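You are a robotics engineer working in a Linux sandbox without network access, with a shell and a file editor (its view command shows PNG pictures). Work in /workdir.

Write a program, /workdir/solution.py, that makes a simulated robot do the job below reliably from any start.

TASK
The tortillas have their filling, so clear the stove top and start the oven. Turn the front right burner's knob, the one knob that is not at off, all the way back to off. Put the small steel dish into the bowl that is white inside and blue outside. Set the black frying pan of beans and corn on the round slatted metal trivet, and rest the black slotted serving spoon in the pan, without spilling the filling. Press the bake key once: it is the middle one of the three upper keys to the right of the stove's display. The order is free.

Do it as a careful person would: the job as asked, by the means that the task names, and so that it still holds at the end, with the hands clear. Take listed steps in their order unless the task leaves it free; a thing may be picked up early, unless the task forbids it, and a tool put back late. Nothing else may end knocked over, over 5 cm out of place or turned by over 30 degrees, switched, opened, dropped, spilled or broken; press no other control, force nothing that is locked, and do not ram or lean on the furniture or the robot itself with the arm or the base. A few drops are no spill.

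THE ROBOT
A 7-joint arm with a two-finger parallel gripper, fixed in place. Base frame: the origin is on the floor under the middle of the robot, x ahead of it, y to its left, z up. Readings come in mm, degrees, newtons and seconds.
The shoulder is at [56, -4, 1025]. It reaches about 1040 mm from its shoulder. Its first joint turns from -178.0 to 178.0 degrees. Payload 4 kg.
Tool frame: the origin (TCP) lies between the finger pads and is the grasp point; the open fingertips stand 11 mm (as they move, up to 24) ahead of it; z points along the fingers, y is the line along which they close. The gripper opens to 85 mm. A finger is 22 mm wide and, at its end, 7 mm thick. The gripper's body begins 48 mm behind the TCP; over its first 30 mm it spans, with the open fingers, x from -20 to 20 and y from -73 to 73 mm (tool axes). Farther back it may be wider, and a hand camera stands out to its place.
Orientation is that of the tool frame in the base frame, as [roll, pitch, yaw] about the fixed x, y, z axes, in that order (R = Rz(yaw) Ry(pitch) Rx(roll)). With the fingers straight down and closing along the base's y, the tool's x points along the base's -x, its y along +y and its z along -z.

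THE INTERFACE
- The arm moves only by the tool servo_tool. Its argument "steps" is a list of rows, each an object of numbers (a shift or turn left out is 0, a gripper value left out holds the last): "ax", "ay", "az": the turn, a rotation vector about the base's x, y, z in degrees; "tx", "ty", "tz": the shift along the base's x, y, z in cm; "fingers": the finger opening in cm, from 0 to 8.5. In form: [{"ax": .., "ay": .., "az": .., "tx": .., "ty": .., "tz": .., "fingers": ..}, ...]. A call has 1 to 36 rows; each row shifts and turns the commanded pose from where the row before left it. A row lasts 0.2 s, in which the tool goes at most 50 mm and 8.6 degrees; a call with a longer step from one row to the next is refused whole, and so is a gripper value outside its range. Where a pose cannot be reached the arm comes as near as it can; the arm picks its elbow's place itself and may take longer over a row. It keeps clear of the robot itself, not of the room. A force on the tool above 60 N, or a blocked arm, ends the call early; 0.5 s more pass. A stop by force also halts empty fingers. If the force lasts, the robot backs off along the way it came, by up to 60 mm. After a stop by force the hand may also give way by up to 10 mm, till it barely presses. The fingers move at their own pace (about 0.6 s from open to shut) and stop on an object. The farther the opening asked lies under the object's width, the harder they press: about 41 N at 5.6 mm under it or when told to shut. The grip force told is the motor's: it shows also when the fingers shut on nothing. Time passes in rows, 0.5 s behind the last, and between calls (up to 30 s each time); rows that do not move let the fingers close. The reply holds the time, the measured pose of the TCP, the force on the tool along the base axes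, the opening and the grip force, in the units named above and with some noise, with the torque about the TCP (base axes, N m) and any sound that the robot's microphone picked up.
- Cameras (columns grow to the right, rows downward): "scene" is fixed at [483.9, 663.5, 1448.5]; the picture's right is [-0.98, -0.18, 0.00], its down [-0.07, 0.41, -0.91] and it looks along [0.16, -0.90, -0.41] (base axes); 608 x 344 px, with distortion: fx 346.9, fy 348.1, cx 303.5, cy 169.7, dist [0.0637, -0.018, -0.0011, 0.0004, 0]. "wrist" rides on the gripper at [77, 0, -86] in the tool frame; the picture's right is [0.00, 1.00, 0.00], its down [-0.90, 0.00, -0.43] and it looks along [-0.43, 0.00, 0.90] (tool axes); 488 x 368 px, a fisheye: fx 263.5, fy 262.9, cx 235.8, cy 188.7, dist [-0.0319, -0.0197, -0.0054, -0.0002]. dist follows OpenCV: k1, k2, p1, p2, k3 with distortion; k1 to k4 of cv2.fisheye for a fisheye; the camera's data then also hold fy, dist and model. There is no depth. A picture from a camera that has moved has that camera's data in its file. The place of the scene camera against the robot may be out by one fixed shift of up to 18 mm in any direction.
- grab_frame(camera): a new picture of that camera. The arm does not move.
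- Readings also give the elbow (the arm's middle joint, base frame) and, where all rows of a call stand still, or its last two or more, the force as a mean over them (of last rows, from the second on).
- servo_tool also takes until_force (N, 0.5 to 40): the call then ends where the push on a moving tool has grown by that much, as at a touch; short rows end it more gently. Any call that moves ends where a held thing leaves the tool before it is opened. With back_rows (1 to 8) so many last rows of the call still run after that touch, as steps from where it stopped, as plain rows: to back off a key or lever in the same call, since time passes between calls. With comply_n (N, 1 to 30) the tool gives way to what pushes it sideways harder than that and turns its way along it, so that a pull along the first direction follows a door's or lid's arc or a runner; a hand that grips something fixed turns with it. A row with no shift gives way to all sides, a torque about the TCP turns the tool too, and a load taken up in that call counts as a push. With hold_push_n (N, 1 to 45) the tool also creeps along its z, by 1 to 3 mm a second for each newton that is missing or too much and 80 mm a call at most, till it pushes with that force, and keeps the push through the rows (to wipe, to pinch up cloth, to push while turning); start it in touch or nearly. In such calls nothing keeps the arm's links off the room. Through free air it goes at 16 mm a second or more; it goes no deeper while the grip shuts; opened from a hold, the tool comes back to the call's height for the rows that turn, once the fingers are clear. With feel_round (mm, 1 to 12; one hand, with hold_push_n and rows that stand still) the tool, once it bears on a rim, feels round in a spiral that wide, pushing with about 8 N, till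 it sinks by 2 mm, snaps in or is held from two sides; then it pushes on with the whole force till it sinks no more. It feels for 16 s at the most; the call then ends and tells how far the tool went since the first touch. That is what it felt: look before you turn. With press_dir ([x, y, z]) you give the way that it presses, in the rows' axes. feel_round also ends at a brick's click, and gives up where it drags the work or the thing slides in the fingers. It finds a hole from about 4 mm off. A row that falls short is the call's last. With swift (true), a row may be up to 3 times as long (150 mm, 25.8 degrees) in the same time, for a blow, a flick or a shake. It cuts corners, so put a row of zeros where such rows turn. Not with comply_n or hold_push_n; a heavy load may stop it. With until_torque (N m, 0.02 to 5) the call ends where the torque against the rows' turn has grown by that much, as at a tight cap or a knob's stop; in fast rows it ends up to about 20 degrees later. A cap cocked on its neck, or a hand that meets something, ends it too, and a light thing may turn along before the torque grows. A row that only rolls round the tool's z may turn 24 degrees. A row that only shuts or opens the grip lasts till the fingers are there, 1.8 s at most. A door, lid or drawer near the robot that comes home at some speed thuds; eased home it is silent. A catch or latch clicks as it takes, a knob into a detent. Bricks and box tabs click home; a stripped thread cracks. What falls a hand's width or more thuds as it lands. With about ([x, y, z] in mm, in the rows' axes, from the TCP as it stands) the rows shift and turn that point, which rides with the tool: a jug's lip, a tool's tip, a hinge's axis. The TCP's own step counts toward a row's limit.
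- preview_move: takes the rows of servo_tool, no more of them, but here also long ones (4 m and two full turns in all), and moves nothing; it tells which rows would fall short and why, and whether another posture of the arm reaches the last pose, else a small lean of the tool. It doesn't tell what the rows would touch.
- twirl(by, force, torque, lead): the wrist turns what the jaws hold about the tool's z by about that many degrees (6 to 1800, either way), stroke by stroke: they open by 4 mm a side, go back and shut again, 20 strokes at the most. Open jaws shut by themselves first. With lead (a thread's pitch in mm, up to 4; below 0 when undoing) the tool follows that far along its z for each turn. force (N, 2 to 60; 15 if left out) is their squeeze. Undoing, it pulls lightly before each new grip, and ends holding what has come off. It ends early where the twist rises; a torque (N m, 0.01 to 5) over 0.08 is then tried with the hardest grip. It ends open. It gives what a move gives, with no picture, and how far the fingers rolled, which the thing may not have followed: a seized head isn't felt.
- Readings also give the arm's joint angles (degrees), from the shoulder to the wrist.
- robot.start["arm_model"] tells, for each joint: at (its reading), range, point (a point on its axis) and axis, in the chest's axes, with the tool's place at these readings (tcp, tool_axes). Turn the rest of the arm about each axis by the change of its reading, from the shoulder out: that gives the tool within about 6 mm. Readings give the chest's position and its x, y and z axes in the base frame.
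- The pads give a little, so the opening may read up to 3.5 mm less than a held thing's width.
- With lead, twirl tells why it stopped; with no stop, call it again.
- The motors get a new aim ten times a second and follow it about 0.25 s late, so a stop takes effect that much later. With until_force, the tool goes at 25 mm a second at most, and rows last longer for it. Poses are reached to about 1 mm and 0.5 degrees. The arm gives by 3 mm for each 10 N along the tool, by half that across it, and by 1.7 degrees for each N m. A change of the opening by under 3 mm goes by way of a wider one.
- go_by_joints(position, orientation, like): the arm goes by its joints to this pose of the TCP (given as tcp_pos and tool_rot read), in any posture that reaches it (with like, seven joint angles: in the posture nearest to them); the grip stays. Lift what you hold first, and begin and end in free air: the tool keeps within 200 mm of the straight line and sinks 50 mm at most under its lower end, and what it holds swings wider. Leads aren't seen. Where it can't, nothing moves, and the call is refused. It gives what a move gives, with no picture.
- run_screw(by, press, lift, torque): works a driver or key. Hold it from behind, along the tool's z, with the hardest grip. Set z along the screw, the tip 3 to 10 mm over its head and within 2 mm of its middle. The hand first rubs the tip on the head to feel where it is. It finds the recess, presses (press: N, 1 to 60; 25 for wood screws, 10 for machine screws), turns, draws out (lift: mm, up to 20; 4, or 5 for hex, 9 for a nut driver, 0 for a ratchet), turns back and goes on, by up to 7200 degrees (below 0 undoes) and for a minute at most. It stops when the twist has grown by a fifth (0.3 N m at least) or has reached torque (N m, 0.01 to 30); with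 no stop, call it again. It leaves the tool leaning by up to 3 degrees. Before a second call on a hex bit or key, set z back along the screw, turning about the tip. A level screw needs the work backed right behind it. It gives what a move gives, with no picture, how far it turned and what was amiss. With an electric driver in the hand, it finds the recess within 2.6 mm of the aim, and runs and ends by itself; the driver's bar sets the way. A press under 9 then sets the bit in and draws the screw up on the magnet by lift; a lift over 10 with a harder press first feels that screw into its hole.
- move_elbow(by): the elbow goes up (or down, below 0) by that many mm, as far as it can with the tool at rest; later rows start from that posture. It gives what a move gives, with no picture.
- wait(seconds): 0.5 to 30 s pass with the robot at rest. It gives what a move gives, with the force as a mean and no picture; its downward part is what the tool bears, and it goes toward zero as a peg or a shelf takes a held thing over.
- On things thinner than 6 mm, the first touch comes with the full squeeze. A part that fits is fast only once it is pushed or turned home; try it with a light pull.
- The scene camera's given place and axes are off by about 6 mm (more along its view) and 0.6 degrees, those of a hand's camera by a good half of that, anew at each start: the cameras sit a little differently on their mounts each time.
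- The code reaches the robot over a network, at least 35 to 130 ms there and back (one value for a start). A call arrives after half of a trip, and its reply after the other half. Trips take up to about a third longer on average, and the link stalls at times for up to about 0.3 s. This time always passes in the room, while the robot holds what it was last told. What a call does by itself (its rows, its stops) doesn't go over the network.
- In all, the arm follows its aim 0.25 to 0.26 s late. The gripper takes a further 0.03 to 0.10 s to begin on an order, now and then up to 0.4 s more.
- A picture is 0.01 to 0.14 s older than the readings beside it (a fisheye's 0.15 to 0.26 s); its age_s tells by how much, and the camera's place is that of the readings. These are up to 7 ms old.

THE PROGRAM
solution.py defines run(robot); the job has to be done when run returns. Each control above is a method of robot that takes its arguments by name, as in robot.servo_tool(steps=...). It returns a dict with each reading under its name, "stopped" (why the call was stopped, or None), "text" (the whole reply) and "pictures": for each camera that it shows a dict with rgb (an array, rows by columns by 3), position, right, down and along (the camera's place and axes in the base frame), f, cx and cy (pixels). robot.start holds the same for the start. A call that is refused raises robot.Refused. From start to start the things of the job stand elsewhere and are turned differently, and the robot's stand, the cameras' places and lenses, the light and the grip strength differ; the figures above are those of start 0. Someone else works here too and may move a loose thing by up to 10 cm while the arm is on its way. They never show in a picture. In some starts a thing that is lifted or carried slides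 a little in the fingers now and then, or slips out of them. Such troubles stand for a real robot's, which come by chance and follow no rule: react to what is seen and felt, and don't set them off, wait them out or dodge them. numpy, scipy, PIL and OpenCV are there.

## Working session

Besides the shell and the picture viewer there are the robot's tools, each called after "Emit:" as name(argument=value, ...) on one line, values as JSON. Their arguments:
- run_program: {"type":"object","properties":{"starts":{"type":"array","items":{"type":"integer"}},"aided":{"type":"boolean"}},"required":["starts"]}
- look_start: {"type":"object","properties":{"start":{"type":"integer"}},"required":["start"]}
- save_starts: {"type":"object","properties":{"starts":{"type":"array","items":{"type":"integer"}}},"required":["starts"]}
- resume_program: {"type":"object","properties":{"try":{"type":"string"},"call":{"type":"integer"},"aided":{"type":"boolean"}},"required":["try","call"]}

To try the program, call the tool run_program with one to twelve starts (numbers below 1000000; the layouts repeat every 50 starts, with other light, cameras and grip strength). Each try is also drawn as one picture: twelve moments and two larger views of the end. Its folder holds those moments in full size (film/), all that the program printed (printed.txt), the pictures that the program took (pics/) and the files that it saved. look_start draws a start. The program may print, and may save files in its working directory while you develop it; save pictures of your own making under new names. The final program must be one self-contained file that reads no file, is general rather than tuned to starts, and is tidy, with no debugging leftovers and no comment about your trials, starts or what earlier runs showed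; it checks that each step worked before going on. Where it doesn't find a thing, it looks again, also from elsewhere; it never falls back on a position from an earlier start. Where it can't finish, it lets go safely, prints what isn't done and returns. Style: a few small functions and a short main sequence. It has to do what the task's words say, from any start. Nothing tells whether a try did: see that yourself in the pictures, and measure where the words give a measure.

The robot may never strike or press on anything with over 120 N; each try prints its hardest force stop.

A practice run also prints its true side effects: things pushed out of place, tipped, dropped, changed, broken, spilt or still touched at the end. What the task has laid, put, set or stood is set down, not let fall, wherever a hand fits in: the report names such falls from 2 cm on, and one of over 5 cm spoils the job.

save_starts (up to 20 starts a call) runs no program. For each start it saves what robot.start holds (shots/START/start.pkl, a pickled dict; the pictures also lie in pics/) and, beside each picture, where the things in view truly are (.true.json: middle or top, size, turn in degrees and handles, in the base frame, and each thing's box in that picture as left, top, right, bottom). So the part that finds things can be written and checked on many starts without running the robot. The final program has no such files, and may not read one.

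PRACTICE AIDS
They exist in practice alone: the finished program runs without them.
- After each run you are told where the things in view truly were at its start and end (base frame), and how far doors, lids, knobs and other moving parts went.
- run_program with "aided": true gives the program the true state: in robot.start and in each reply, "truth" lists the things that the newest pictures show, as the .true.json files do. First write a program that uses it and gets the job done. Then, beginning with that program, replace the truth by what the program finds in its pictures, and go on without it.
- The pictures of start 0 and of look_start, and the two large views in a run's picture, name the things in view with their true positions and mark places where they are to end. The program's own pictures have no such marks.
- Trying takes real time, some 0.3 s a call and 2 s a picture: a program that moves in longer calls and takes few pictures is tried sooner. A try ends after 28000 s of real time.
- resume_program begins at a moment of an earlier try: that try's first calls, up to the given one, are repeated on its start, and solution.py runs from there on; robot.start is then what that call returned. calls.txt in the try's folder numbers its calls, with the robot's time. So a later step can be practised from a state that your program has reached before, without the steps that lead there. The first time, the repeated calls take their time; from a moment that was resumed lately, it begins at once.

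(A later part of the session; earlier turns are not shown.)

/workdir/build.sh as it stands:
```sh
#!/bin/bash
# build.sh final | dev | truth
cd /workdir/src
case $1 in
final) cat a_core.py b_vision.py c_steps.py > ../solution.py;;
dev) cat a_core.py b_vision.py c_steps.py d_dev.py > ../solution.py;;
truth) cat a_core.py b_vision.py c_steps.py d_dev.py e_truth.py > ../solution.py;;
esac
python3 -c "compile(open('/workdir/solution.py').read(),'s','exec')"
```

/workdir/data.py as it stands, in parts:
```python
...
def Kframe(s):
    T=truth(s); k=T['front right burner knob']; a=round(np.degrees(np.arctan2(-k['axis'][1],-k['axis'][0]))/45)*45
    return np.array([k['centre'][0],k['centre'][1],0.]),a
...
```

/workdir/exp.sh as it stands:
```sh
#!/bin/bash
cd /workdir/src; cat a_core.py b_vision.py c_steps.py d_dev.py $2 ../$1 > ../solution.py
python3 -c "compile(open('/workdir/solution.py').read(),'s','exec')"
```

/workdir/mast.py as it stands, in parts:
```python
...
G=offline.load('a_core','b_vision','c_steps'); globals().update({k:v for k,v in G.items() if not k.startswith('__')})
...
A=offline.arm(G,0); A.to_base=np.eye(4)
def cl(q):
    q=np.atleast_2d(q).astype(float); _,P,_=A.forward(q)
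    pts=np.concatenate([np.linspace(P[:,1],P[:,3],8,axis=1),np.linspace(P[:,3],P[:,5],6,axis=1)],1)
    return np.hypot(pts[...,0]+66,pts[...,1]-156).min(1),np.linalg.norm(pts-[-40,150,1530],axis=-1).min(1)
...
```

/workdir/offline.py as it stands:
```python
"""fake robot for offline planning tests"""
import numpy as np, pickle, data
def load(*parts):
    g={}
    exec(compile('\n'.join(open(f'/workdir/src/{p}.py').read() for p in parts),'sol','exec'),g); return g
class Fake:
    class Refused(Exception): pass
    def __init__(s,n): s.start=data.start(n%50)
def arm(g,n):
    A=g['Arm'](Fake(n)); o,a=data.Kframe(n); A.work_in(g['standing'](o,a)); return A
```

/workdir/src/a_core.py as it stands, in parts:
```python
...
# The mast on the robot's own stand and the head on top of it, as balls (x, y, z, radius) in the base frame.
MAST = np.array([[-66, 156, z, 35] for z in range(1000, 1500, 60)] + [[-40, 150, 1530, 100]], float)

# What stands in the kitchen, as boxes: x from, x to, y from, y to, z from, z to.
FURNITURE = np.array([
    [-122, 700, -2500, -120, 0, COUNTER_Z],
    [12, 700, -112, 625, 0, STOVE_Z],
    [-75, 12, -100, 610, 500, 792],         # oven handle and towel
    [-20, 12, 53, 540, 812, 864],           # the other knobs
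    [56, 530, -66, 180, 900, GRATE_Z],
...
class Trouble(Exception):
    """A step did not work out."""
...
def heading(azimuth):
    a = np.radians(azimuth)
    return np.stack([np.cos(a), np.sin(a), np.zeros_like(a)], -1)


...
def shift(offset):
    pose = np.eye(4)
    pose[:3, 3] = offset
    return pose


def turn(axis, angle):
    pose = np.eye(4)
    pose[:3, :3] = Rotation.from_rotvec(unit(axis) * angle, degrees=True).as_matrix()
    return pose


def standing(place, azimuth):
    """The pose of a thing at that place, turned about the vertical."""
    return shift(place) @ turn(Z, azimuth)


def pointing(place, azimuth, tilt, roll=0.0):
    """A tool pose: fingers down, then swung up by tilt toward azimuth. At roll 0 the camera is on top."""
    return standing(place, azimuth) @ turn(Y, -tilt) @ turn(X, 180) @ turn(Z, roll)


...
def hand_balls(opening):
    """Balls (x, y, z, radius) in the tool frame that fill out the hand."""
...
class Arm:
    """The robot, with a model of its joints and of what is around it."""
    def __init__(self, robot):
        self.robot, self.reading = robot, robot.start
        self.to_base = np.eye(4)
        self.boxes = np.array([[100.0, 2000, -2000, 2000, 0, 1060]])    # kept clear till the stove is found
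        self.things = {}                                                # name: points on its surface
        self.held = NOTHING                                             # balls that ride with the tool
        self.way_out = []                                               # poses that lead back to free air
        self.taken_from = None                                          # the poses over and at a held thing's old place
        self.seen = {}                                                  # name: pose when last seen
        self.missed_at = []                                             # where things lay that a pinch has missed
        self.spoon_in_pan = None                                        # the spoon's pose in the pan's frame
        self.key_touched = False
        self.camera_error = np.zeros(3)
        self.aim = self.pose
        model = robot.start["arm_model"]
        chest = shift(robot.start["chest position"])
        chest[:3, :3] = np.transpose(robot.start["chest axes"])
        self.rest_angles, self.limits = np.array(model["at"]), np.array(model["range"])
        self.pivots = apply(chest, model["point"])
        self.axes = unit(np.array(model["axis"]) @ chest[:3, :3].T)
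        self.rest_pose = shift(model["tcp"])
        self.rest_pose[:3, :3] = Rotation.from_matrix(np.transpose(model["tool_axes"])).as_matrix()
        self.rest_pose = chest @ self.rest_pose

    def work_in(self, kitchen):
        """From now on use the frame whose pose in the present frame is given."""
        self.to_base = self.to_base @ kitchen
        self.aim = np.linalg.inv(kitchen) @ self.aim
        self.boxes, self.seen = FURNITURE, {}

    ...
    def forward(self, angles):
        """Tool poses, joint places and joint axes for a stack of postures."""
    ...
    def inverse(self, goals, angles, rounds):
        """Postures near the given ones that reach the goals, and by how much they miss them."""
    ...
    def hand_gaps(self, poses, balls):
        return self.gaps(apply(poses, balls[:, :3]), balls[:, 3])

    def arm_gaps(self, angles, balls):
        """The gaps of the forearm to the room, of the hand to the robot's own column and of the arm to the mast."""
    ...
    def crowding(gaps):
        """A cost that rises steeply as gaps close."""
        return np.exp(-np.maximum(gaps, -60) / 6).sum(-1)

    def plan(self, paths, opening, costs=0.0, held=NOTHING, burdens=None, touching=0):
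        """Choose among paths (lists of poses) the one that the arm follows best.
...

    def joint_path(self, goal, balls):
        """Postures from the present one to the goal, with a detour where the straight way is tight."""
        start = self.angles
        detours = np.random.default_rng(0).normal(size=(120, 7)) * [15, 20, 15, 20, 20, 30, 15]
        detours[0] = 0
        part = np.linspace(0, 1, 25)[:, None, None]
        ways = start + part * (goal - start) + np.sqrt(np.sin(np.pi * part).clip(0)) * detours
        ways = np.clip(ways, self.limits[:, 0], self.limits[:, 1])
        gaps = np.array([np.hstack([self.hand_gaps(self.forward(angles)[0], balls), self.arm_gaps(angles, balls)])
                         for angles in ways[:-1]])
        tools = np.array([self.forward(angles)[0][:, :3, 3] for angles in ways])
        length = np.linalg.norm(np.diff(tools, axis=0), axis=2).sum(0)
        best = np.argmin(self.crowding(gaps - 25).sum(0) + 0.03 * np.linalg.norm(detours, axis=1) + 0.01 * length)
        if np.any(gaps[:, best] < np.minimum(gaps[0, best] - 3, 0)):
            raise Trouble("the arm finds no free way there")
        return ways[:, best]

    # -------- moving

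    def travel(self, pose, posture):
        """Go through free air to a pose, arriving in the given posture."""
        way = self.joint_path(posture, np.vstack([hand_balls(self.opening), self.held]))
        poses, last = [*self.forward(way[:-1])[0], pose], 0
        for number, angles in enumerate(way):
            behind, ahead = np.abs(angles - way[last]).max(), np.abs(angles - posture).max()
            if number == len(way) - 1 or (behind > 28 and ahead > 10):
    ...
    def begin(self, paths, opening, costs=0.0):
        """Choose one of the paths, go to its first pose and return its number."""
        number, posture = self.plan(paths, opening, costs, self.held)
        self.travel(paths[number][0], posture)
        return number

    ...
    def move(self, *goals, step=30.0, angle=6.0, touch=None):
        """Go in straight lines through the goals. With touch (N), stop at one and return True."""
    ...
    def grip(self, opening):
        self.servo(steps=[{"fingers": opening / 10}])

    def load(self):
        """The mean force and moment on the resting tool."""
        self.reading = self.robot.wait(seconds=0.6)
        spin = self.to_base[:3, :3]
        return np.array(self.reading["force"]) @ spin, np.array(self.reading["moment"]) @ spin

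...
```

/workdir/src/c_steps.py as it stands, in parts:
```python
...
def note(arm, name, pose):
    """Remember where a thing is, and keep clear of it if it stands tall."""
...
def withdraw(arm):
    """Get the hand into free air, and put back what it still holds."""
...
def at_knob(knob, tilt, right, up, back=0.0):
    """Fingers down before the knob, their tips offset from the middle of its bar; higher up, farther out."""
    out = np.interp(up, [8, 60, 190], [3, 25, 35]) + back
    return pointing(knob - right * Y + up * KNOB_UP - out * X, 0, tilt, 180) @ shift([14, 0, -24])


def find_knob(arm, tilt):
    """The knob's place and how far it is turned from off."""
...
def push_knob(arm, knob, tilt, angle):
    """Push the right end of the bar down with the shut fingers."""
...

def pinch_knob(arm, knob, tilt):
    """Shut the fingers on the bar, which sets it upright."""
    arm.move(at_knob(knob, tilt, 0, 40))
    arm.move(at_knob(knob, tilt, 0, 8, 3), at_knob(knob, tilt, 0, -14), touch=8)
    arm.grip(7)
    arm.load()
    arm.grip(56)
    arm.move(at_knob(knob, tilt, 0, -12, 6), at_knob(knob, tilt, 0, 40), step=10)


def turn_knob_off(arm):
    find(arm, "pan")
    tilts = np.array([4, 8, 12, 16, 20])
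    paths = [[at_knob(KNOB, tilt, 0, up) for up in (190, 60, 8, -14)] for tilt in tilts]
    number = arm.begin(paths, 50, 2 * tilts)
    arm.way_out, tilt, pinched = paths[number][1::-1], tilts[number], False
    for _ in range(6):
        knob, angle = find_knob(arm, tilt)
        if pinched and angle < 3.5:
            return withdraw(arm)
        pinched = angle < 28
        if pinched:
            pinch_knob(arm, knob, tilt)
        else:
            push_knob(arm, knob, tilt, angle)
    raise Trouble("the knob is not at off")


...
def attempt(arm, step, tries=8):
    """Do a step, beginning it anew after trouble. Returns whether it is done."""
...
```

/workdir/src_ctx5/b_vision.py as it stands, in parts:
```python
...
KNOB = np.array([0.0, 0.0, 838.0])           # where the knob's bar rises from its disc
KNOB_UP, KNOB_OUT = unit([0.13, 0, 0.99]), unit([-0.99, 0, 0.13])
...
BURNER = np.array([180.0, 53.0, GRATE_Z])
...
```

View /tmp/a.png

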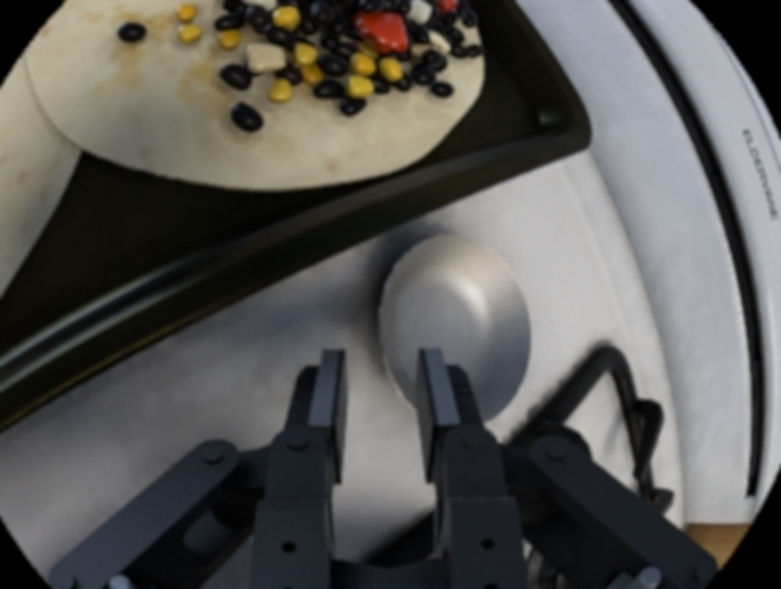

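```bash
cd /workdir; python3 - <<'E'
p='src/a_core.py'; s=open(p).read()
i=s.index('    def joint_path(self'); j=s.index('    # -------- moving')
s=s[:i]+'''    def joint_path(self, goal, balls):
        """Postures from the present one to the goal, with a detour where the straight way is tight."""
        start, part = self.angles, np.linspace(0, 1, 25)[:, None, None]
        for count, spread in ((120, 1.0), (1500, 1.5)):
            detours = np.random.default_rng(0).normal(0, spread, (count, 7)) * [15, 20, 15, 20, 20, 30, 15]
            detours[0] = 0
            ways = start + part * (goal - start) + np.sqrt(np.sin(np.pi * part).clip(0)) * detours
            ways = np.clip(ways, self.limits[:, 0], self.limits[:, 1])
            tools = np.array([self.forward(angles)[0] for angles in ways])
            gaps = np.array([np.hstack([self.hand_gaps(poses, balls), self.arm_gaps(angles, balls)])
                             for poses, angles in zip(tools, ways[:-1])])
            length = np.linalg.norm(np.diff(tools[..., :3, 3], axis=0), axis=2).sum(0)
            best = np.argmin(self.crowding(gaps[1:] - 25).sum(0) + 0.03 * np.linalg.norm(detours, axis=1)
                             + 0.01 * length)
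            if np.all(gaps[:, best] >= np.minimum(gaps[0, best] - 3, 0)):
                return ways[:, best]
        raise Trouble("the arm finds no free way there")

'''+s[j:]
open(p,'w').write(s)
p='src/c_steps.py'; s=open(p).read()
def rep(a,b):
    global s
    assert s.count(a)==1,a
    s=s.replace(a,b)
rep('''def pinch_knob(arm, knob, tilt):
    """Shut the fingers on the bar, which sets it upright."""
''','''def pinch_knob(arm, knob, tilt, farther):
    """Shut the fingers on the bar, which sets it upright, and turn it on by that angle."""
''')
rep('''    arm.grip(7)
    arm.load()
''','''    arm.grip(7)
    arm.move(shift(knob) @ turn(KNOB_OUT, -farther) @ shift(-knob) @ arm.aim, angle=1)
    arm.load()
''')
rep('''    arm.way_out, tilt, pinched = paths[number][1::-1], tilts[number], False
    for _ in range(6):
        knob, angle = find_knob(arm, tilt)
        if pinched and angle < 3.5:
            return withdraw(arm)
        pinched = angle < 28
        if pinched:
            pinch_knob(arm, knob, tilt)
        else:
            push_knob(arm, knob, tilt, angle)
''','''    arm.way_out, tilt, pinches = paths[number][1::-1], tilts[number], 0
    for _ in range(6):
        knob, angle = find_knob(arm, tilt)
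        if pinches and angle < 0.5 + pinches:
            return withdraw(arm)
        if angle < 28:
            pinch_knob(arm, knob, tilt, min(angle, 3) if pinches else 0)
            pinches += 1
        else:
            push_knob(arm, knob, tilt, angle)
''')
open(p,'w').write(s)
E
cat > t.py <<'E'
from spoonplan import *
import mast,glob
rng=np.random.default_rng(1); pose=None
cases=[(s,None) for s in (1027,1110,1114,37,6,19,17,9)]+[(s,a) for s in (1027,0,1016,32) for a in (-140,-110,-80,-50,60,100,140)]
for s,a in cases:
    R=offline.Fake(0); R.start=data.start(s); A=G['Arm'](R)
    if a is not None:
        q0=A.angles.copy(); q0[:3]=[a,-25*np.sign(abs(a)-85),np.sign(a)*(180-abs(a))]
        q,m=A.inverse(A.pose[None],q0[None],60)
        if m[0]>2 or A.arm_gaps(q,hand_balls(85))[0,-1]<-25: continue
        A.reading=dict(A.reading); A.reading['joint angles']=q[0]
    pose=pointing(A.shoulder+270*heading(0)+300*Z,0,20,180); n,q=A.plan([[pose]],85,0.); b=hand_balls(85); t=time.time()
    try:
        w=A.joint_path(q,b); P=A.forward(w)[0][:,:3,3]; r=f'ok head {mast.cl(w)[1].min():.0f} tcp {P.min(0)} {P.max(0)}'
    except Trouble: r='NO'
    print(s,A.angles[:4],'->',q[:4],r,'%.1fs'%(time.time()-t),flush=True)
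E
OMP_NUM_THREADS=1 timeout 550 python3 t.py
```

```text
1027 [-104.  -24.  -74.   90.] -> [ 53. -17.  25.  69.] ok head 176 tcp [ 325. -268. 1129.] [ 599.  110. 1431.] 1.6s
1110 [-107.  -31.  -68.   90.] -> [ 53. -17.  25.  69.] ok head 178 tcp [ 325. -210. 1130.] [ 434.   37. 1325.] 1.1s
1114 [-104.  -24.  -74.   90.] -> [ 53. -17.  25.  69.] ok head 176 tcp [ 325. -270. 1129.] [ 599.  110. 1431.] 1.2s
37 [-112.  -28.  -72.   90.] -> [ 53. -17.  25.  69.] ok head 171 tcp [ 302. -319. 1129.] [ 452.    2. 1325.] 0.1s
6 [118. -39.  63.  93.] -> [ 60. -17.  30.  68.] ok head 254 tcp [ 335.  -13. 1130.] [ 373.   16. 1325.] 0.1s
19 [112. -30.  69.  93.] -> [ 60. -17.  30.  68.] ok head 254 tcp [ 335.   -2. 1130.] [ 372.   30. 1325.] 0.1s
17 [ -58.   38. -113.   90.] -> [ 52. -17.  26.  69.] ok head 201 tcp [ 314. -106. 1129.] [ 458.   18. 1363.] 0.1s
9 [ 96.  -9. 151.  55.] -> [ 59. -17.  30.  68.] ok head 255 tcp [ 237. -531. 1279.] [ 595.  108. 1730.] 0.1s
1027 [-117.  -42.  -58.   90.] -> [ 53. -17.  25.  69.] ok head 183 tcp [ 310. -214. 1129.] [ 419.   32. 1338.] 1.4s
1027 [-105.  -26.  -73.   90.] -> [ 53. -17.  25.  69.] ok head 186 tcp [ -29. -259. 1129.] [ 372.   32. 1325.] 1.1s
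1027 [-100.   -7.  -94.   90.] -> [ 53. -17.  25.  69.] ok head 160 tcp [ 325.    1. 1129.] [ 401.  109. 1325.] 0.1s
1027 [-100.   -7.  -94.   90.] -> [ 53. -17.  25.  69.] ok head 160 tcp [ 325.    1. 1129.] [ 401.  109. 1325.] 0.1s
1027 [ 78.  31. 117.  93.] -> [ 53. -17.  25.  69.] ok head 204 tcp [ 325.    1. 1129.] [ 456.   67. 1343.] 0.1s
1016 [-162.  -32. -103.   69.] -> [ 60. -18.  29.  69.] ok head 188 tcp [ 330. -193. 1130.] [ 540.   77. 1325.] 0.1s
1016 [-164.  -29. -111.   69.] -> [ 60. -18.  29.  69.] ok head 187 tcp [ 330. -192. 1130.] [ 546.   79. 1325.] 0.1s
1016 [-48.  23. -46.  69.] -> [ 60. -18.  29.  69.] ok head 202 tcp [ 330. -153. 1123.] [ 474.   -5. 1325.] 0.1s
1016 [-48.  23. -46.  69.] -> [ 60. -18.  29.  69.] ok head 202 tcp [ 330. -153. 1123.] [ 474.   -5. 1325.] 0.1s
1016 [21. 27. 71. 72.] -> [ 60. -18.  29.  69.] ok head 204 tcp [ 330. -151. 1130.] [ 474.   -2. 1325.] 0.1s
1016 [124. -23. 126.  72.] -> [ 60. -18.  29.  69.] ok head 258 tcp [ 330. -151. 1130.] [ 474.   -5. 1325.] 0.1s
1016 [124. -23. 126.  72.] -> [ 60. -18.  29.  69.] ok head 258 tcp [ 330. -151. 1130.] [ 474.   -5. 1325.] 0.1s
32 [-67.   7. -82.  90.] -> [ 60. -18.  30.  68.] ok head 204 tcp [ 315.  -43. 1129.] [ 394.   44. 1334.] 0.1s
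32 [-65.  19. -97.  90.] -> [ 60. -18.  30.  68.] ok head 205 tcp [ 317.  -45. 1129.] [ 416.   44. 1332.] 0.1s
32 [91. -8. 74. 93.] -> [ 60. -18.  30.  68.] ok head 249 tcp [ 331.   -5. 1129.] [ 374.   44. 1325.] 0.2s
32 [114. -29.  69.  93.] -> [ 60. -18.  30.  68.] ok head 258 tcp [ 331.   -5. 1129.] [ 370.   44. 1325.] 0.2s
```

```bash
cd /workdir; python3 - <<'E'
p='src/a_core.py'; s=open(p).read()
def rep(a,b):
    global s
    assert s.count(a)==1,a
    s=s.replace(a,b)
rep('''        self.boxes = np.array([[100.0, 2000, -2000, 2000, 0, 1060]])    # kept clear till the stove is found
''','''        self.boxes = UNKNOWN_ROOM
''')
rep('''], float)


class Trouble''','''], float)

# Where worktops and wall cupboards may be, in the base frame: kept clear till the stove is found.
UNKNOWN_ROOM = np.array([[100, 2000, -2000, 2000, 0, 1060], [550, 2000, -2000, 2000, 1335, 2500],
                         [250, 2000, -2000, -420, 1335, 2500]], float)


class Trouble''')
open(p,'w').write(s)
E
cat > t.py <<'E'
from spoonplan import *
import mast,glob
bad=0; W=[]
for s in sorted(int(d.split('/')[1]) for d in glob.glob('shots/*')):
    R=offline.Fake(0); R.start=data.start(s); A=G['Arm'](R)
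    pose=pointing(A.shoulder+270*heading(0)+300*Z,0,20,180); n,q=A.plan([[pose]],85,0.); b=hand_balls(85); t=time.time()
    try:
        w=A.joint_path(q,b); P=A.forward(w)[0][:,:3,3]; t=time.time()-t
        o,a=data.Kframe(s); A.work_in(standing(o,a)); note(A,'pan',standing(BURNER,-95.5)); g=min(A.hand_gaps(A.forward(w)[0],b).min(),A.arm_gaps(w,b)[:,:5].min())
        if t>.6 or g<45 or np.ptp(P,axis=0).max()>420: print(s,A.angles[:4],f'head {mast.cl(w)[1].min():.0f} true gap {g:.0f} tcp {P.min(0)} {P.max(0)} {t:.1f}s')
    except Trouble: print(s,'NO')
print('done')
E
OMP_NUM_THREADS=1 timeout 550 python3 t.py; ./build.sh dev
```

```text
9 [ 96.  -9. 151.  55.] head 255 true gap 60 tcp [-165. -615. 1279.] [ 407.    1. 1936.] 0.2s
26 [ 95.  -9. 152.  54.] head 255 true gap 60 tcp [-174. -613. 1278.] [ 407.    1. 1935.] 0.1s
1027 [-104.  -24.  -74.   90.] head 183 true gap 60 tcp [ -28. -261. 1129.] [ 371.   32. 1325.] 2.2s
1110 [-107.  -31.  -68.   90.] head 178 true gap 60 tcp [ 325. -210. 1130.] [ 434.   37. 1325.] 1.9s
1114 [-104.  -24.  -74.   90.] head 184 true gap 60 tcp [ -29. -261. 1129.] [ 372.   30. 1325.] 1.9s
1118 [ 95.  -9. 152.  54.] head 255 true gap 60 tcp [-169. -614. 1278.] [ 407.    1. 1935.] 0.1s
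1137 [ 96.  -9. 152.  54.] head 255 true gap 60 tcp [-167. -615. 1279.] [ 407.    0. 1936.] 0.2s
done
```

```bash
cd /workdir; sed -i 's/\[550, 2000, -2000, 2000, 1335, 2500\]/[650, 2000, -2000, 2000, 1335, 2500]/; s/\[250, 2000, -2000, -420, 1335, 2500\]/[500, 2000, -2000, -380, 1335, 2500]/' src/a_core.py; OMP_NUM_THREADS=1 timeout 550 python3 t.py; ./build.sh dev
```

```text
9 [ 96.  -9. 151.  55.] head 255 true gap 60 tcp [ 232. -586. 1279.] [ 516.   11. 1840.] 0.2s
26 [ 95.  -9. 152.  54.] head 255 true gap 60 tcp [ 219. -591. 1278.] [ 516.    8. 1840.] 0.1s
1027 [-104.  -24.  -74.   90.] head 183 true gap 60 tcp [ -28. -261. 1129.] [ 371.   32. 1325.] 1.7s
1110 [-107.  -31.  -68.   90.] head 178 true gap 60 tcp [ 325. -210. 1130.] [ 434.   37. 1325.] 1.7s
1114 [-104.  -24.  -74.   90.] head 184 true gap 60 tcp [ -29. -261. 1129.] [ 372.   30. 1325.] 1.5s
1118 [ 95.  -9. 152.  54.] head 255 true gap 60 tcp [ 226. -588. 1278.] [ 516.   10. 1840.] 0.1s
1137 [ 96.  -9. 152.  54.] head 255 true gap 60 tcp [ 229. -587. 1279.] [ 516.   10. 1841.] 0.1s
done
```

Emit:
run_program(starts=[1027,1110,1137,1025,1013,1015,1028,1035], aided=true)

```text
start 1027: the program ran to its end; ended at 445 s after 238 calls; force stops 0; side effects: none; picture: runs/045_start1027/film.png
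truly, at the start (base frame, mm): front right burner knob middle [321.0, -155.0, 838.0], turned to 90.0 degrees (shut 0.0, open 180.0); small steel dish middle [741.0, 101.0, 924.0], turned 54.0 degrees; leftover bowl top [422.0, -772.0, 923.0], turned -32.0 degrees; frying pan middle [501.0, -200.0, 999.0], turned -90.0 degrees; trivet middle [305.0, -460.0, 924.0], turned -27.0 degrees; black slotted spoon middle [580.0, -565.0, 930.0], turned -90.0 degrees; back right burner knob middle [321.0, -76.0, 838.0], turned to 0.0 degrees (shut 0.0, open 180.0); front tortilla middle [489.0, 298.0, 951.0]; right grate middle [614.0, -97.0, 927.0], turned -90.0 degrees; back left burner knob middle [321.0, 276.0, 838.0], turned to 0.0 degrees (shut 0.0, open 180.0); baking sheet middle [582.0, 306.0, 959.0], turned -90.0 degrees; left grate middle [614.0, 297.0, 927.0], turned -90.0 degrees; back right burner cap middle [732.0, -97.0, 930.0], turned -90.0 degrees; front left burner knob middle [321.0, 355.0, 838.0], turned to 0.0 degrees (shut 0.0, open 180.0); back tortilla middle [684.0, 292.0, 952.0]
truly, at the end (base frame, mm): front right burner knob middle [321.0, -155.0, 838.0], turned to 0.2 degrees (shut 0.0, open 180.0); small steel dish middle [426.0, -776.0, 935.0], turned -58.0 degrees; leftover bowl top [422.0, -772.0, 923.0], turned -32.0 degrees; frying pan middle [275.0, -544.0, 986.0], turned -109.0 degrees; black slotted spoon middle [279.0, -375.0, 980.0], turned -69.0 degrees
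truly, parts that move: front right burner knob turns from 0 (shut) to 180 (open) degrees: 90 at the start, 0.2 to 90 on the way, 0.2 at the end; back right burner knob turns from 0 (shut) to 180 (open) degrees: 0 at the start, 0 to 0 on the way, 0 at the end; back left burner knob turns from 0 (shut) to 180 (open) degrees: 0 at the start, 0 to 0 on the way, 0 at the end; front left burner knob turns from 0 (shut) to 180 (open) degrees: 0 at the start, 0 to 0 on the way, 0 at the end; bake key slides from 0 (shut) to 2 (open) mm: -0 at the start, -0 to 1.5 on the way, -0 at the end; browning dial turns from 0 (shut) to 240 (open) degrees: 100 at the start, 100 to 100 on the way, 100 at the end; toaster lever slides from 0 (shut) to 58 (open) mm: -0 at the start, -0 to -0 on the way, -0 at the end; blender power key slides from 0 (shut) to 2 (open) mm: -0 at the start, -0 to -0 on the way, -0 at the end
All done.

start 1110: the program ran to its end; ended at 442 s after 238 calls; force stops 0; side effects: none; picture: runs/045_start1110/film.png
truly, at the start (base frame, mm): front right burner knob middle [321.0, -155.0, 838.0], turned to 90.0 degrees (shut 0.0, open 180.0); small steel dish middle [800.0, 114.0, 924.0], turned 99.0 degrees; leftover bowl top [423.0, -722.0, 923.0], turned -22.0 degrees; frying pan middle [501.0, -200.0, 999.0], turned -90.0 degrees; trivet middle [304.0, -441.0, 924.0], turned -177.0 degrees; black slotted spoon middle [580.0, -565.0, 930.0], turned -90.0 degrees; back right burner knob middle [321.0, -76.0, 838.0], turned to 0.0 degrees (shut 0.0, open 180.0); front tortilla middle [489.0, 298.0, 951.0]; right grate middle [614.0, -97.0, 927.0], turned -90.0 degrees; back left burner knob middle [321.0, 276.0, 838.0],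 turned to 0.0 degrees (shut 0.0, open 180.0); baking sheet middle [582.0, 306.0, 959.0], turned -90.0 degrees; left grate middle [614.0, 297.0, 927.0], turned -90.0 degrees; back right burner cap middle [732.0, -97.0, 930.0], turned -90.0 degrees; front left burner knob middle [321.0, 355.0, 838.0], turned to 0.0 degrees (shut 0.0, open 180.0); back tortilla middle [684.0, 292.0, 952.0]
truly, at the end (base frame, mm): front right burner knob middle [321.0, -155.0, 838.0], turned to 0.4 degrees (shut 0.0, open 180.0); small steel dish middle [426.0, -726.0, 935.0], turned -36.0 degrees; leftover bowl top [423.0, -722.0, 923.0], turned -22.0 degrees; frying pan middle [275.0, -524.0, 986.0], turned -109.0 degrees; black slotted spoon middle [279.0, -352.0, 980.0], turned -71.0 degrees
truly, parts that move: front right burner knob turns from 0 (shut) to 180 (open) degrees: 90 at the start, 0.2 to 90 on the way, 0.4 at the end; back right burner knob turns from 0 (shut) to 180 (open) degrees: 0 at the start, 0 to 0 on the way, 0 at the end; back left burner knob turns from 0 (shut) to 180 (open) degrees: 0 at the start, 0 to 0 on the way, 0 at the end; front left burner knob turns from 0 (shut) to 180 (open) degrees: 0 at the start, 0 to 0 on the way, 0 at the end; bake key slides from 0 (shut) to 2 (open) mm: -0 at the start, -0 to 1.5 on the way, -0 at the end; top drawer slides from 0 (shut) to 475 (open) mm: 0 at the start, 0 to 0 on the way, 0 at the end; browning dial turns from 0 (shut) to 240 (open) degrees: 100 at the start, 100 to 100 on the way, 100 at the end; toaster lever slides from 0 (shut) to 58 (open) mm: -0 at the start, -0 to -0 on the way, -0 at the end
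All done.

start 1137: the program ran to its end; ended at 432 s after 234 calls; force stops 0; side effects: none; picture: runs/045_start1137/film.png
truly, at the start (base frame, mm): front right burner knob middle [271.0, -205.0, 838.0], turned to 90.0 degrees (shut 0.0, open 180.0); small steel dish middle [704.0, 53.0, 924.0], turned 91.0 degrees; leftover bowl top [310.0, -788.0, 923.0], turned -168.0 degrees; frying pan middle [451.0, -250.0, 999.0], turned -90.0 degrees; trivet middle [284.0, -419.0, 924.0], turned -163.0 degrees; black slotted spoon middle [530.0, -615.0, 930.0], turned -90.0 degrees
truly, at the end (base frame, mm): small steel dish middle [316.0, -788.0, 935.0], turned -22.0 degrees; leftover bowl top [310.0, -788.0, 923.0], turned -167.0 degrees; frying pan middle [253.0, -503.0, 986.0], turned -109.0 degrees; black slotted spoon middle [257.0, -334.0, 980.0], turned -70.0 degrees; front right burner cap middle [445.0, -147.0, 930.0], turned -90.0 degrees
truly, parts that move: front right burner knob turns from 0 (shut) to 180 (open) degrees: 90 at the start, 0.1 to 90 on the way, 0.2 at the end; left wall cupboard door turns from 0 (shut) to 108 (open) degrees: 0 at the start, 0 to 0 on the way, 0 at the end; back right burner knob turns from 0 (shut) to 180 (open) degrees: 0 at the start, 0 to 0 on the way, 0 at the end; bake key slides from 0 (shut) to 2 (open) mm: -0 at the start, -0 to 1.5 on the way, -0 at the end; top drawer slides from 0 (shut) to 475 (open) mm: 0 at the start, 0 to 0 on the way, 0 at the end; browning dial turns from 0 (shut) to 240 (open) degrees: 100 at the start, 100 to 100 on the way, 100 at the end; toaster lever slides from 0 (shut) to 58 (open) mm: -0 at the start, -0 to -0 on the way, -0 at the end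; blender power key slides from 0 (shut) to 2 (open) mm: -0 at the start, -0 to -0 on the way, -0 at the end
All done.

start 1025: the program ran to its end; ended at 502 s after 255 calls; force stops 0; side effects: none; picture: runs/045_start1025/film.png
truly, at the start (base frame, mm): front right burner knob middle [421.0, 45.0, 838.0], turned to 90.0 degrees (shut 0.0, open 180.0); small steel dish middle [806.0, 297.0, 924.0], turned -122.0 degrees; leftover bowl top [422.0, -758.0, 923.0], turned -72.0 degrees; frying pan middle [601.0, 0.0, 999.0], turned -90.0 degrees; trivet middle [406.0, -169.0, 924.0], turned 14.0 degrees; black slotted spoon middle [650.0, -564.0, 930.0], turned -106.0 degrees; bake key middle [1010.0, 235.0, 1144.0], slid to -0.0 (shut 0.0, open 2.0)
truly, at the end (base frame, mm): front right burner knob middle [421.0, 45.0, 838.0], turned to 0.3 degrees (shut 0.0, open 180.0); small steel dish middle [425.0, -763.0, 935.0], turned 129.0 degrees; leftover bowl top [422.0, -759.0, 923.0], turned -71.0 degrees; frying pan middle [407.0, -257.0, 986.0], turned -89.0 degrees; black slotted spoon middle [352.0, -97.0, 980.0], turned -52.0 degrees; bake key middle [1010.0, 235.0, 1144.0], slid to -0.0 (shut 0.0, open 2.0); front right burner cap middle [595.0, 103.0, 930.0], turned -90.0 degrees
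truly, parts that move: front right burner knob turns from 0 (shut) to 180 (open) degrees: 90 at the start, 0.2 to 90 on the way, 0.3 at the end; bake key slides from 0 (shut) to 2 (open) mm: -0 at the start, -0 to 1.5 on the way, -0 at the end; back right burner knob turns from 0 (shut) to 180 (open) degrees: 0 at the start, 0 to 0 on the way, 0 at the end; top drawer slides from 0 (shut) to 475 (open) mm: 0 at the start, 0 to 0 on the way, 0 at the end; browning dial turns from 0 (shut) to 240 (open) degrees: 100 at the start, 100 to 100 on the way, 100 at the end; toaster lever slides from 0 (shut) to 58 (open) mm: -0 at the start, -0 to -0 on the way, -0 at the end; blender power key slides from 0 (shut) to 2 (open) mm: -0 at the start, -0 to -0 on the way, -0 at the end; blender pulse key slides from 0 (shut) to 2 (open) mm: -0 at the start, -0 to -0 on the way, -0 at the end
All done.

start 1013: the program ran to its end; ended at 424 s after 221 calls; force stops 0; side effects: none; picture: runs/045_start1013/film.png
truly, at the start (base frame, mm): front right burner knob middle [372.0, 82.0, 838.0], turned to 90.0 degrees (shut 0.0, open 180.0); small steel dish middle [558.0, 604.0, 924.0], turned -45.0 degrees; frying pan middle [531.0, 178.0, 999.0], turned -45.0 degrees; trivet middle [561.0, -54.0, 924.0], turned 63.0 degrees; black slotted spoon middle [827.0, -161.0, 930.0], turned -100.0 degrees; bake key middle [654.0, 634.0, 1144.0], slid to -0.0 (shut 0.0, open 2.0)
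truly, at the end (base frame, mm): front right burner knob middle [372.0, 82.0, 838.0], turned to 0.1 degrees (shut 0.0, open 180.0); small steel dish middle [932.0, -439.0, 936.0], turned -151.0 degrees; frying pan middle [600.0, -134.0, 986.0], turned -64.0 degrees; black slotted spoon middle [493.0, 11.0, 980.0], turned -40.0 degrees; bake key middle [654.0, 634.0, 1144.0], slid to -0.0 (shut 0.0, open 2.0); front right burner cap middle [454.0, 246.0, 930.0], turned -45.0 degrees
truly, parts that move: front right burner knob turns from 0 (shut) to 180 (open) degrees: 90 at the start, 0.1 to 90 on the way, 0.1 at the end; bake key slides from 0 (shut) to 2 (open) mm: -0 at the start, -0 to 1.5 on the way, -0 at the end; back right burner knob turns from 0 (shut) to 180 (open) degrees: 0 at the start, 0 to 0 on the way, 0 at the end; top drawer slides from 0 (shut) to 475 (open) mm: 0 at the start, 0 to 0 on the way, 0 at the end; browning dial turns from 0 (shut) to 240 (open) degrees: 100 at the start, 100 to 100 on the way, 100 at the end; toaster lever slides from 0 (shut) to 58 (open) mm: -0 at the start, -0 to -0 on the way, -0 at the end; blender power key slides from 0 (shut) to 2 (open) mm: -0 at the start, -0 to -0 on the way, -0 at the end; blender pulse key slides from 0 (shut) to 2 (open) mm: -0 at the start, -0 to -0 on the way, -0 at the end
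All done.

start 1015: the program ran to its end; ended at 445 s after 236 calls; force stops 0; side effects: none; picture: runs/045_start1015/film.png
truly, at the start (base frame, mm): front right burner knob middle [271.0, -205.0, 838.0], turned to 90.0 degrees (shut 0.0, open 180.0); small steel dish middle [657.0, 61.0, 924.0], turned 89.0 degrees; leftover bowl top [316.0, -840.0, 923.0], turned -67.0 degrees; frying pan middle [451.0, -250.0, 999.0], turned -90.0 degrees; trivet middle [276.0, -506.0, 924.0], turned 145.0 degrees; black slotted spoon middle [532.0, -735.0, 930.0], turned 92.0 degrees
truly, at the end (base frame, mm): front right burner knob middle [271.0, -205.0, 838.0], turned to 0.2 degrees (shut 0.0, open 180.0); small steel dish middle [315.0, -834.0, 935.0], turned 41.0 degrees; leftover bowl top [316.0, -840.0, 923.0], turned -67.0 degrees; frying pan middle [233.0, -584.0, 986.0], turned -119.0 degrees; black slotted spoon middle [339.0, -443.0, 979.0], turned -139.0 degrees
truly, parts that move: front right burner knob turns from 0 (shut) to 180 (open) degrees: 90 at the start, 0.1 to 90 on the way, 0.2 at the end; back right burner knob turns from 0 (shut) to 180 (open) degrees: 0 at the start, 0 to 0 on the way, 0 at the end; bake key slides from 0 (shut) to 2 (open) mm: -0 at the start, -0 to 1.5 on the way, -0 at the end; top drawer slides from 0 (shut) to 475 (open) mm: 0 at the start, 0 to 0 on the way, 0 at the end; browning dial turns from 0 (shut) to 240 (open) degrees: 100 at the start, 100 to 100 on the way, 100 at the end; toaster lever slides from 0 (shut) to 58 (open) mm: -0 at the start, -0 to -0 on the way, -0 at the end; blender power key slides from 0 (shut) to 2 (open) mm: -0 at the start, -0 to -0 on the way,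 -0 at the end; blender pulse key slides from 0 (shut) to 2 (open) mm: -0 at the start, -0 to -0 on the way, -0 at the end
All done.

start 1028: the program ran to its end; ended at 429 s after 231 calls; force stops 0; side effects: none; picture: runs/045_start1028/film.png
truly, at the start (base frame, mm): front right burner knob middle [371.0, -105.0, 838.0], turned to 90.0 degrees (shut 0.0, open 180.0); small steel dish middle [755.0, 163.0, 924.0], turned 179.0 degrees; leftover bowl top [398.0, -855.0, 923.0], turned -106.0 degrees; frying pan middle [551.0, -150.0, 999.0], turned -90.0 degrees; trivet middle [376.0, -451.0, 924.0], turned 111.0 degrees; black slotted spoon middle [630.0, -515.0, 930.0], turned -90.0 degrees
truly, at the end (base frame, mm): front right burner knob middle [371.0, -105.0, 838.0], turned to 0.0 degrees (shut 0.0, open 180.0); small steel dish middle [400.0, -860.0, 935.0], turned 134.0 degrees; leftover bowl top [398.0, -855.0, 923.0], turned -106.0 degrees; frying pan middle [354.0, -536.0, 986.0], turned -104.0 degrees; black slotted spoon middle [340.0, -367.0, 980.0], turned -67.0 degrees
truly, parts that move: front right burner knob turns from 0 (shut) to 180 (open) degrees: 90 at the start, 0 to 90 on the way, 0 at the end; back right burner knob turns from 0 (shut) to 180 (open) degrees: 0 at the start, 0 to 0 on the way, 0 at the end; browning dial turns from 0 (shut) to 240 (open) degrees: 100 at the start, 100 to 100 on the way, 100 at the end; toaster lever slides from 0 (shut) to 58 (open) mm: -0 at the start, -0 to -0 on the way, -0 at the end; blender power key slides from 0 (shut) to 2 (open) mm: -0 at the start, -0 to -0 on the way, -0 at the end; blender pulse key slides from 0 (shut) to 2 (open) mm: -0 at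 the start, -0 to -0 on the way, -0 at the end; bake key slides from 0 (shut) to 2 (open) mm: -0 at the start, -0 to 1.5 on the way, -0 at the end; back left burner knob turns from 0 (shut) to 180 (open) degrees: 0 at the start, 0 to 0 on the way, 0 at the end
All done.

start 1035: the program ran to its end; ended at 452 s after 243 calls; force stops 0; side effects: none; picture: runs/045_start1035/film.png
truly, at the start (base frame, mm): front right burner knob middle [266.0, 259.0, 838.0], turned to 90.0 degrees (shut 0.0, open 180.0); small steel dish middle [400.0, 745.0, 924.0], turned -64.0 degrees; frying pan middle [425.0, 355.0, 999.0], turned -45.0 degrees; trivet middle [670.0, -108.0, 924.0], turned -30.0 degrees; black slotted spoon middle [739.0, 152.0, 930.0], turned -45.0 degrees; bake key middle [548.0, 810.0, 1144.0], slid to -0.0 (shut 0.0, open 2.0); back right burner knob middle [210.0, 315.0, 838.0], turned to 0.0 degrees (shut 0.0, open 180.0); top drawer middle [628.0, 76.0, 778.0], slid to 0.0 (shut 0.0, open 475.0)
truly, at the end (base frame, mm): front right burner knob middle [266.0, 259.0, 838.0], turned to 0.3 degrees (shut 0.0, open 180.0); small steel dish middle [934.0, -210.0, 935.0], turned -164.0 degrees; leftover bowl top [928.0, -213.0, 923.0], turned 5.0 degrees; frying pan middle [710.0, -187.0, 986.0], turned -64.0 degrees; black slotted spoon middle [594.0, -63.0, 980.0], turned -25.0 degrees; bake key middle [548.0, 810.0, 1144.0], slid to -0.0 (shut 0.0, open 2.0); cereal bowl middle [928.0, -213.0, 949.0], turned 5.0 degrees; open bag of shredded cheese middle [776.0, 264.0, 1010.0], turned -47.0 degrees; top drawer middle [628.0, 76.0, 778.0], slid to 0.0 (shut 0.0, open 475.0)
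truly, parts that move: front right burner knob turns from 0 (shut) to 180 (open) degrees: 90 at the start, 0.2 to 90 on the way, 0.3 at the end; bake key slides from 0 (shut) to 2 (open) mm: -0 at the start, -0 to 1.5 on the way, -0 at the end; back right burner knob turns from 0 (shut) to 180 (open) degrees: 0 at the start, 0 to 0 on the way, 0 at the end; top drawer slides from 0 (shut) to 475 (open) mm: 0 at the start, 0 to 0 on the way, 0 at the end; browning dial turns from 0 (shut) to 240 (open) degrees: 100 at the start, 100 to 100 on the way, 100 at the end; toaster lever slides from 0 (shut) to 58 (open) mm: -0 at the start, -0 to -0 on the way, -0 at the end; blender power key slides from 0 (shut) to 2 (open) mm: -0 at the start, -0 to -0 on the way, -0 at the end; blender pulse key slides from 0 (shut) to 2 (open) mm: -0 at the start, -0 to -0 on the way, -0 at the end
All done.
```

```bash
cd /workdir; python3 rep.py 045 | grep -v "MOVED small" | cut -c1-170 | uniq; OMP_NUM_THREADS=1 python3 mast.py 045 | cut -c1-150; grep -c "grip:[0-9]*<pinch_knob" runs/045*/log.txt; grep -l "leant\|blocked" runs/04[35]*/log.txt; grep -h REFUSED runs/045*/log.txt | cut -c1-240
```

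```text
starts [168. 203.]
refused 0
('joints', 'face') 609 mast 147 ('045_start1027', '232') head 173 ('045_start1035', '146') [ 60.   3. -10.  83. -10.  80.  36.]
('joints', 'find_stove') 57 mast 186 ('045_start1027', '1') head 184 ('045_start1027', '2') [-125.   -7.  -28.   84.  -13.  114.  -82.]
('joints', 'spoon_into_pan') 45 mast 171 ('045_start1035', '135') head 183 ('045_start1035', '135') [ 73.  20. -14.  70.  31.  92. -91.]
('joints', 'turn_knob_off') 38 mast 163 ('045_start1110', '46') head 169 ('045_start1110', '46') [ -30.   -6.    7.  112.   -2.   71. -143.]
('servo', 'calibrate_camera') 8 mast 178 ('045_start1015', '19') head 181 ('045_start1015', '19') [-22.  -4.   0.  77.   0.  89.   1.]
('servo', 'pan_onto_trivet') 220 mast 174 ('045_start1025', '162') head 181 ('045_start1025', '162') [ -5.  -7.   8.  98.  12.  75. -40.]
('servo', 'spoon_into_pan') 82 mast 169 ('045_start1035', '139') head 183 ('045_start1035', '140') [ 73.  20. -14.  70.  30.  91. -91.]
('servo', 'turn_knob_off') 168 mast 163 ('045_start1110', '70') head 170 ('045_start1110', '70') [ -29.   -6.    7.  112.   -2.   70. -143.]
runs/045_start1013/log.txt:2
runs/045_start1015/log.txt:2
runs/045_start1025/log.txt:2
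runs/045_start1027/log.txt:2
runs/045_start1028/log.txt:2
runs/045_start1035/log.txt:2
runs/045_start1110/log.txt:2
runs/045_start1137/log.txt:2
```

```bash
cd /workdir; cat > x9.py <<'E'
def _run0(robot):
    arm=Arm(robot)
    for step in (find_stove, calibrate_camera, survey_kitchen, turn_knob_off): attempt(arm, step)
    tilts=np.array([4,8,12,16,20]); paths=[[at_knob(KNOB,t,0,up) for up in (190,60,8,-14)] for t in tilts]
    tilt=tilts[arm.begin(paths,50,2*tilts)]
    for farther in (-4,3,3):
        knob,angle=find_knob(arm,tilt); pinch_knob(arm,knob,tilt,farther); print('farther',farther,'before',angle)
    print('end',find_knob(arm,tilt)[1]); arm.move(at_knob(KNOB,tilt,0,190))
E
./exp.sh x9.py; echo ok
```

```text
ok
```

Emit:
run_program(starts=[1025], aided=true)

```text
start 1025: the program ran to its end; ended at 174 s after 106 calls; force stops 0; side effects: none; picture: runs/046_start1025/film.png
truly, at the start (base frame, mm): front right burner knob middle [421.0, 45.0, 838.0], turned to 90.0 degrees (shut 0.0, open 180.0); small steel dish middle [806.0, 297.0, 924.0], turned -122.0 degrees; leftover bowl top [422.0, -758.0, 923.0], turned -72.0 degrees; frying pan middle [601.0, 0.0, 999.0], turned -90.0 degrees; trivet middle [406.0, -169.0, 924.0], turned 14.0 degrees; black slotted spoon middle [650.0, -564.0, 930.0], turned -106.0 degrees; bake key middle [1010.0, 235.0, 1144.0], slid to -0.0 (shut 0.0, open 2.0)
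truly, at the end (base frame, mm): front right burner knob middle [421.0, 45.0, 838.0], turned to -0.0 degrees (shut 0.0, open 180.0); small steel dish middle [806.0, 297.0, 924.0], turned -122.0 degrees; frying pan middle [601.0, 0.0, 999.0], turned -90.0 degrees; trivet middle [406.0, -169.0, 924.0], turned 14.0 degrees; black slotted spoon middle [650.0, -564.0, 930.0], turned -106.0 degrees; bake key middle [1010.0, 235.0, 1144.0], slid to -0.0 (shut 0.0, open 2.0); back right burner knob middle [421.0, 124.0, 838.0], turned to 0.0 degrees (shut 0.0, open 180.0); right grate middle [715.0, 103.0, 927.0], turned -90.0 degrees; purple knitted towel middle [374.0, 76.0, 695.0]
truly, parts that move: front right burner knob turns from 0 (shut) to 180 (open) degrees: 90 at the start, -0 to 90 on the way, -0 at the end; bake key slides from 0 (shut) to 2 (open) mm: -0 at the start, -0 to -0 on the way, -0 at the end; back right burner knob turns from 0 (shut) to 180 (open) degrees: 0 at the start, 0 to 0 on the way, 0 at the end; top drawer slides from 0 (shut) to 475 (open) mm: 0 at the start, 0 to 0 on the way, 0 at the end; browning dial turns from 0 (shut) to 240 (open) degrees: 100 at the start, 100 to 100 on the way, 100 at the end; toaster lever slides from 0 (shut) to 58 (open) mm: -0 at the start, -0 to -0 on the way, -0 at the end; blender power key slides from 0 (shut) to 2 (open) mm: -0 at the start, -0 to -0 on the way, -0 at the end; blender pulse key slides from 0 (shut) to 2 (open) mm: -0 at the start, -0 to -0 on the way, -0 at the end
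farther -4 before -1.0
farther 3 before 3.5
farther 3 before -0.5
end -0.5
```

```bash
cd /workdir; grep "spot_knob\|wait.*pinch_knob" runs/046_start1025/log.txt | sed -E 's/ q \[[^]]*\].*//; s/ +/ /g' | cut -c1-130
./build.sh final; cp solution.py solution_final_v2.py
wc -l solution.py; awk 'length>120{print FILENAME": "FNR" too long"}' solution.py
python3 - <<'E'
import ast,re,collections
s=open('/workdir/solution.py').read(); t=ast.parse(s)
names=collections.Counter(re.findall(r'[A-Za-z_]\w*',s))
defs=[n.name for n in ast.walk(t) if isinstance(n,(ast.FunctionDef,ast.ClassDef))]+[x.id for n in t.body if isinstance(n,ast.Assign) for x in ast.walk(n) if isinstance(x,ast.Name) and isinstance(x.ctx,ast.Store)]
print('unused:',[d for d in defs if names[d]<2 and d not in('run','__init__')])
print('file/debug use:',re.findall(r'open\(|pickle|truth|imwrite|np\.load|_log',s)); print('prints:',s.count('print('))
E
grep -n "#" solution.py | grep -iv "^[0-9]*: *# ---" | cut -c1-140 | grep -i "start \|trial\|run \|earlier\|tried\|test"
```

```text
#S spot_knob pic 10 (array([ -1.5, 1.8, 838. ]), np.int64(84)) 90.0
#S spot_knob pic 11 (array([ -1.2, 2.5, 838. ]), np.float64(13.0)) 14.0
60 wait t116 [-20.9 3. 846.6] e [1 1 0] [0 0 0] F [-0.2 2.4 -0.6] M [0.01, -0.0, -0.1] w 12.7 29.9
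#S spot_knob pic 12 (array([ -1.4, 2.1, 838. ]), np.float64(0.0)) 0.2
#S spot_knob pic 13 (array([ -1.6, 2.5, 838. ]), np.float64(-1.0)) 0.2
77 wait t138 [-23.7 3.6 846.9] e [0 1 1] [0 0 0] F [-1.7 1.7 3.1] M [0.07, -0.02, 0.07] w 12.7 30.1
#S spot_knob pic 14 (array([ -1.6, 2.5, 838. ]), np.float64(3.5)) 3.9
88 wait t152 [-22.8 2.8 846.2] e [1 1 0] [-2 0 0] F [ 0.2 3.3 -0.2] M [-1.17, 0.12, 0.01] w 12.6 29.9
#S spot_knob pic 15 (array([ -1.5, 2.2, 838. ]), np.float64(-0.5)) -0.0
99 wait t166 [-21.9 2.8 846. ] e [2 1 0] [-2 0 0] F [ 2.8 4.3 -0.7] M [-1.01, -0.03, 0.01] w 12.6 31.0
#S spot_knob pic 16 (array([ -1.4, 2.1, 838. ]), np.float64(-0.5)) -0.0
1349 solution.py
unused: []
file/debug use: []
prints: 2
1346:        # Once more: what failed is tried again, and what was placed is checked.
```

```bash
cd /workdir; python3 - <<'E'
p='src/c_steps.py'; s=open(p).read()
def rep(a,b):
    global s
    assert s.count(a)==1,a
    s=s.replace(a,b)
rep('''def pinch_knob(arm, knob, tilt, farther):
    """Shut the fingers on the bar, which sets it upright, and turn it on by that angle."""
''','''def pinch_knob(arm, knob, tilt):
    """Shut the fingers on the bar, which sets it upright, and ease it on till its stop is felt."""
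''')
rep('''    arm.move(shift(knob) @ turn(KNOB_OUT, -farther) @ shift(-knob) @ arm.aim, angle=1)
    arm.load()
''','''    for _ in range(8):
        if arm.load()[1] @ KNOB_OUT > 0.14:
            break
        arm.move(shift(knob) @ turn(KNOB_OUT, -0.5) @ shift(-knob) @ arm.aim)
''')
rep('''    arm.way_out, tilt, pinches = paths[number][1::-1], tilts[number], 0
    for _ in range(6):
        knob, angle = find_knob(arm, tilt)
        if pinches and angle < 0.5 + pinches:
            return withdraw(arm)
        if angle < 28:
            pinch_knob(arm, knob, tilt, min(angle, 3) if pinches else 0)
            pinches += 1
''','''    arm.way_out, tilt, pinched = paths[number][1::-1], tilts[number], False
    for _ in range(6):
        knob, angle = find_knob(arm, tilt)
        if pinched and angle < 3:
            return withdraw(arm)
        pinched = angle < 28
        if pinched:
            pinch_knob(arm, knob, tilt)
''')
open(p,'w').write(s)
E
cat > x9.py <<'E'
def _run0(robot):
    arm=Arm(robot)
    for step in (find_stove, calibrate_camera, survey_kitchen, turn_knob_off): attempt(arm, step)
E
./exp.sh x9.py
```

```text
(no output)
```

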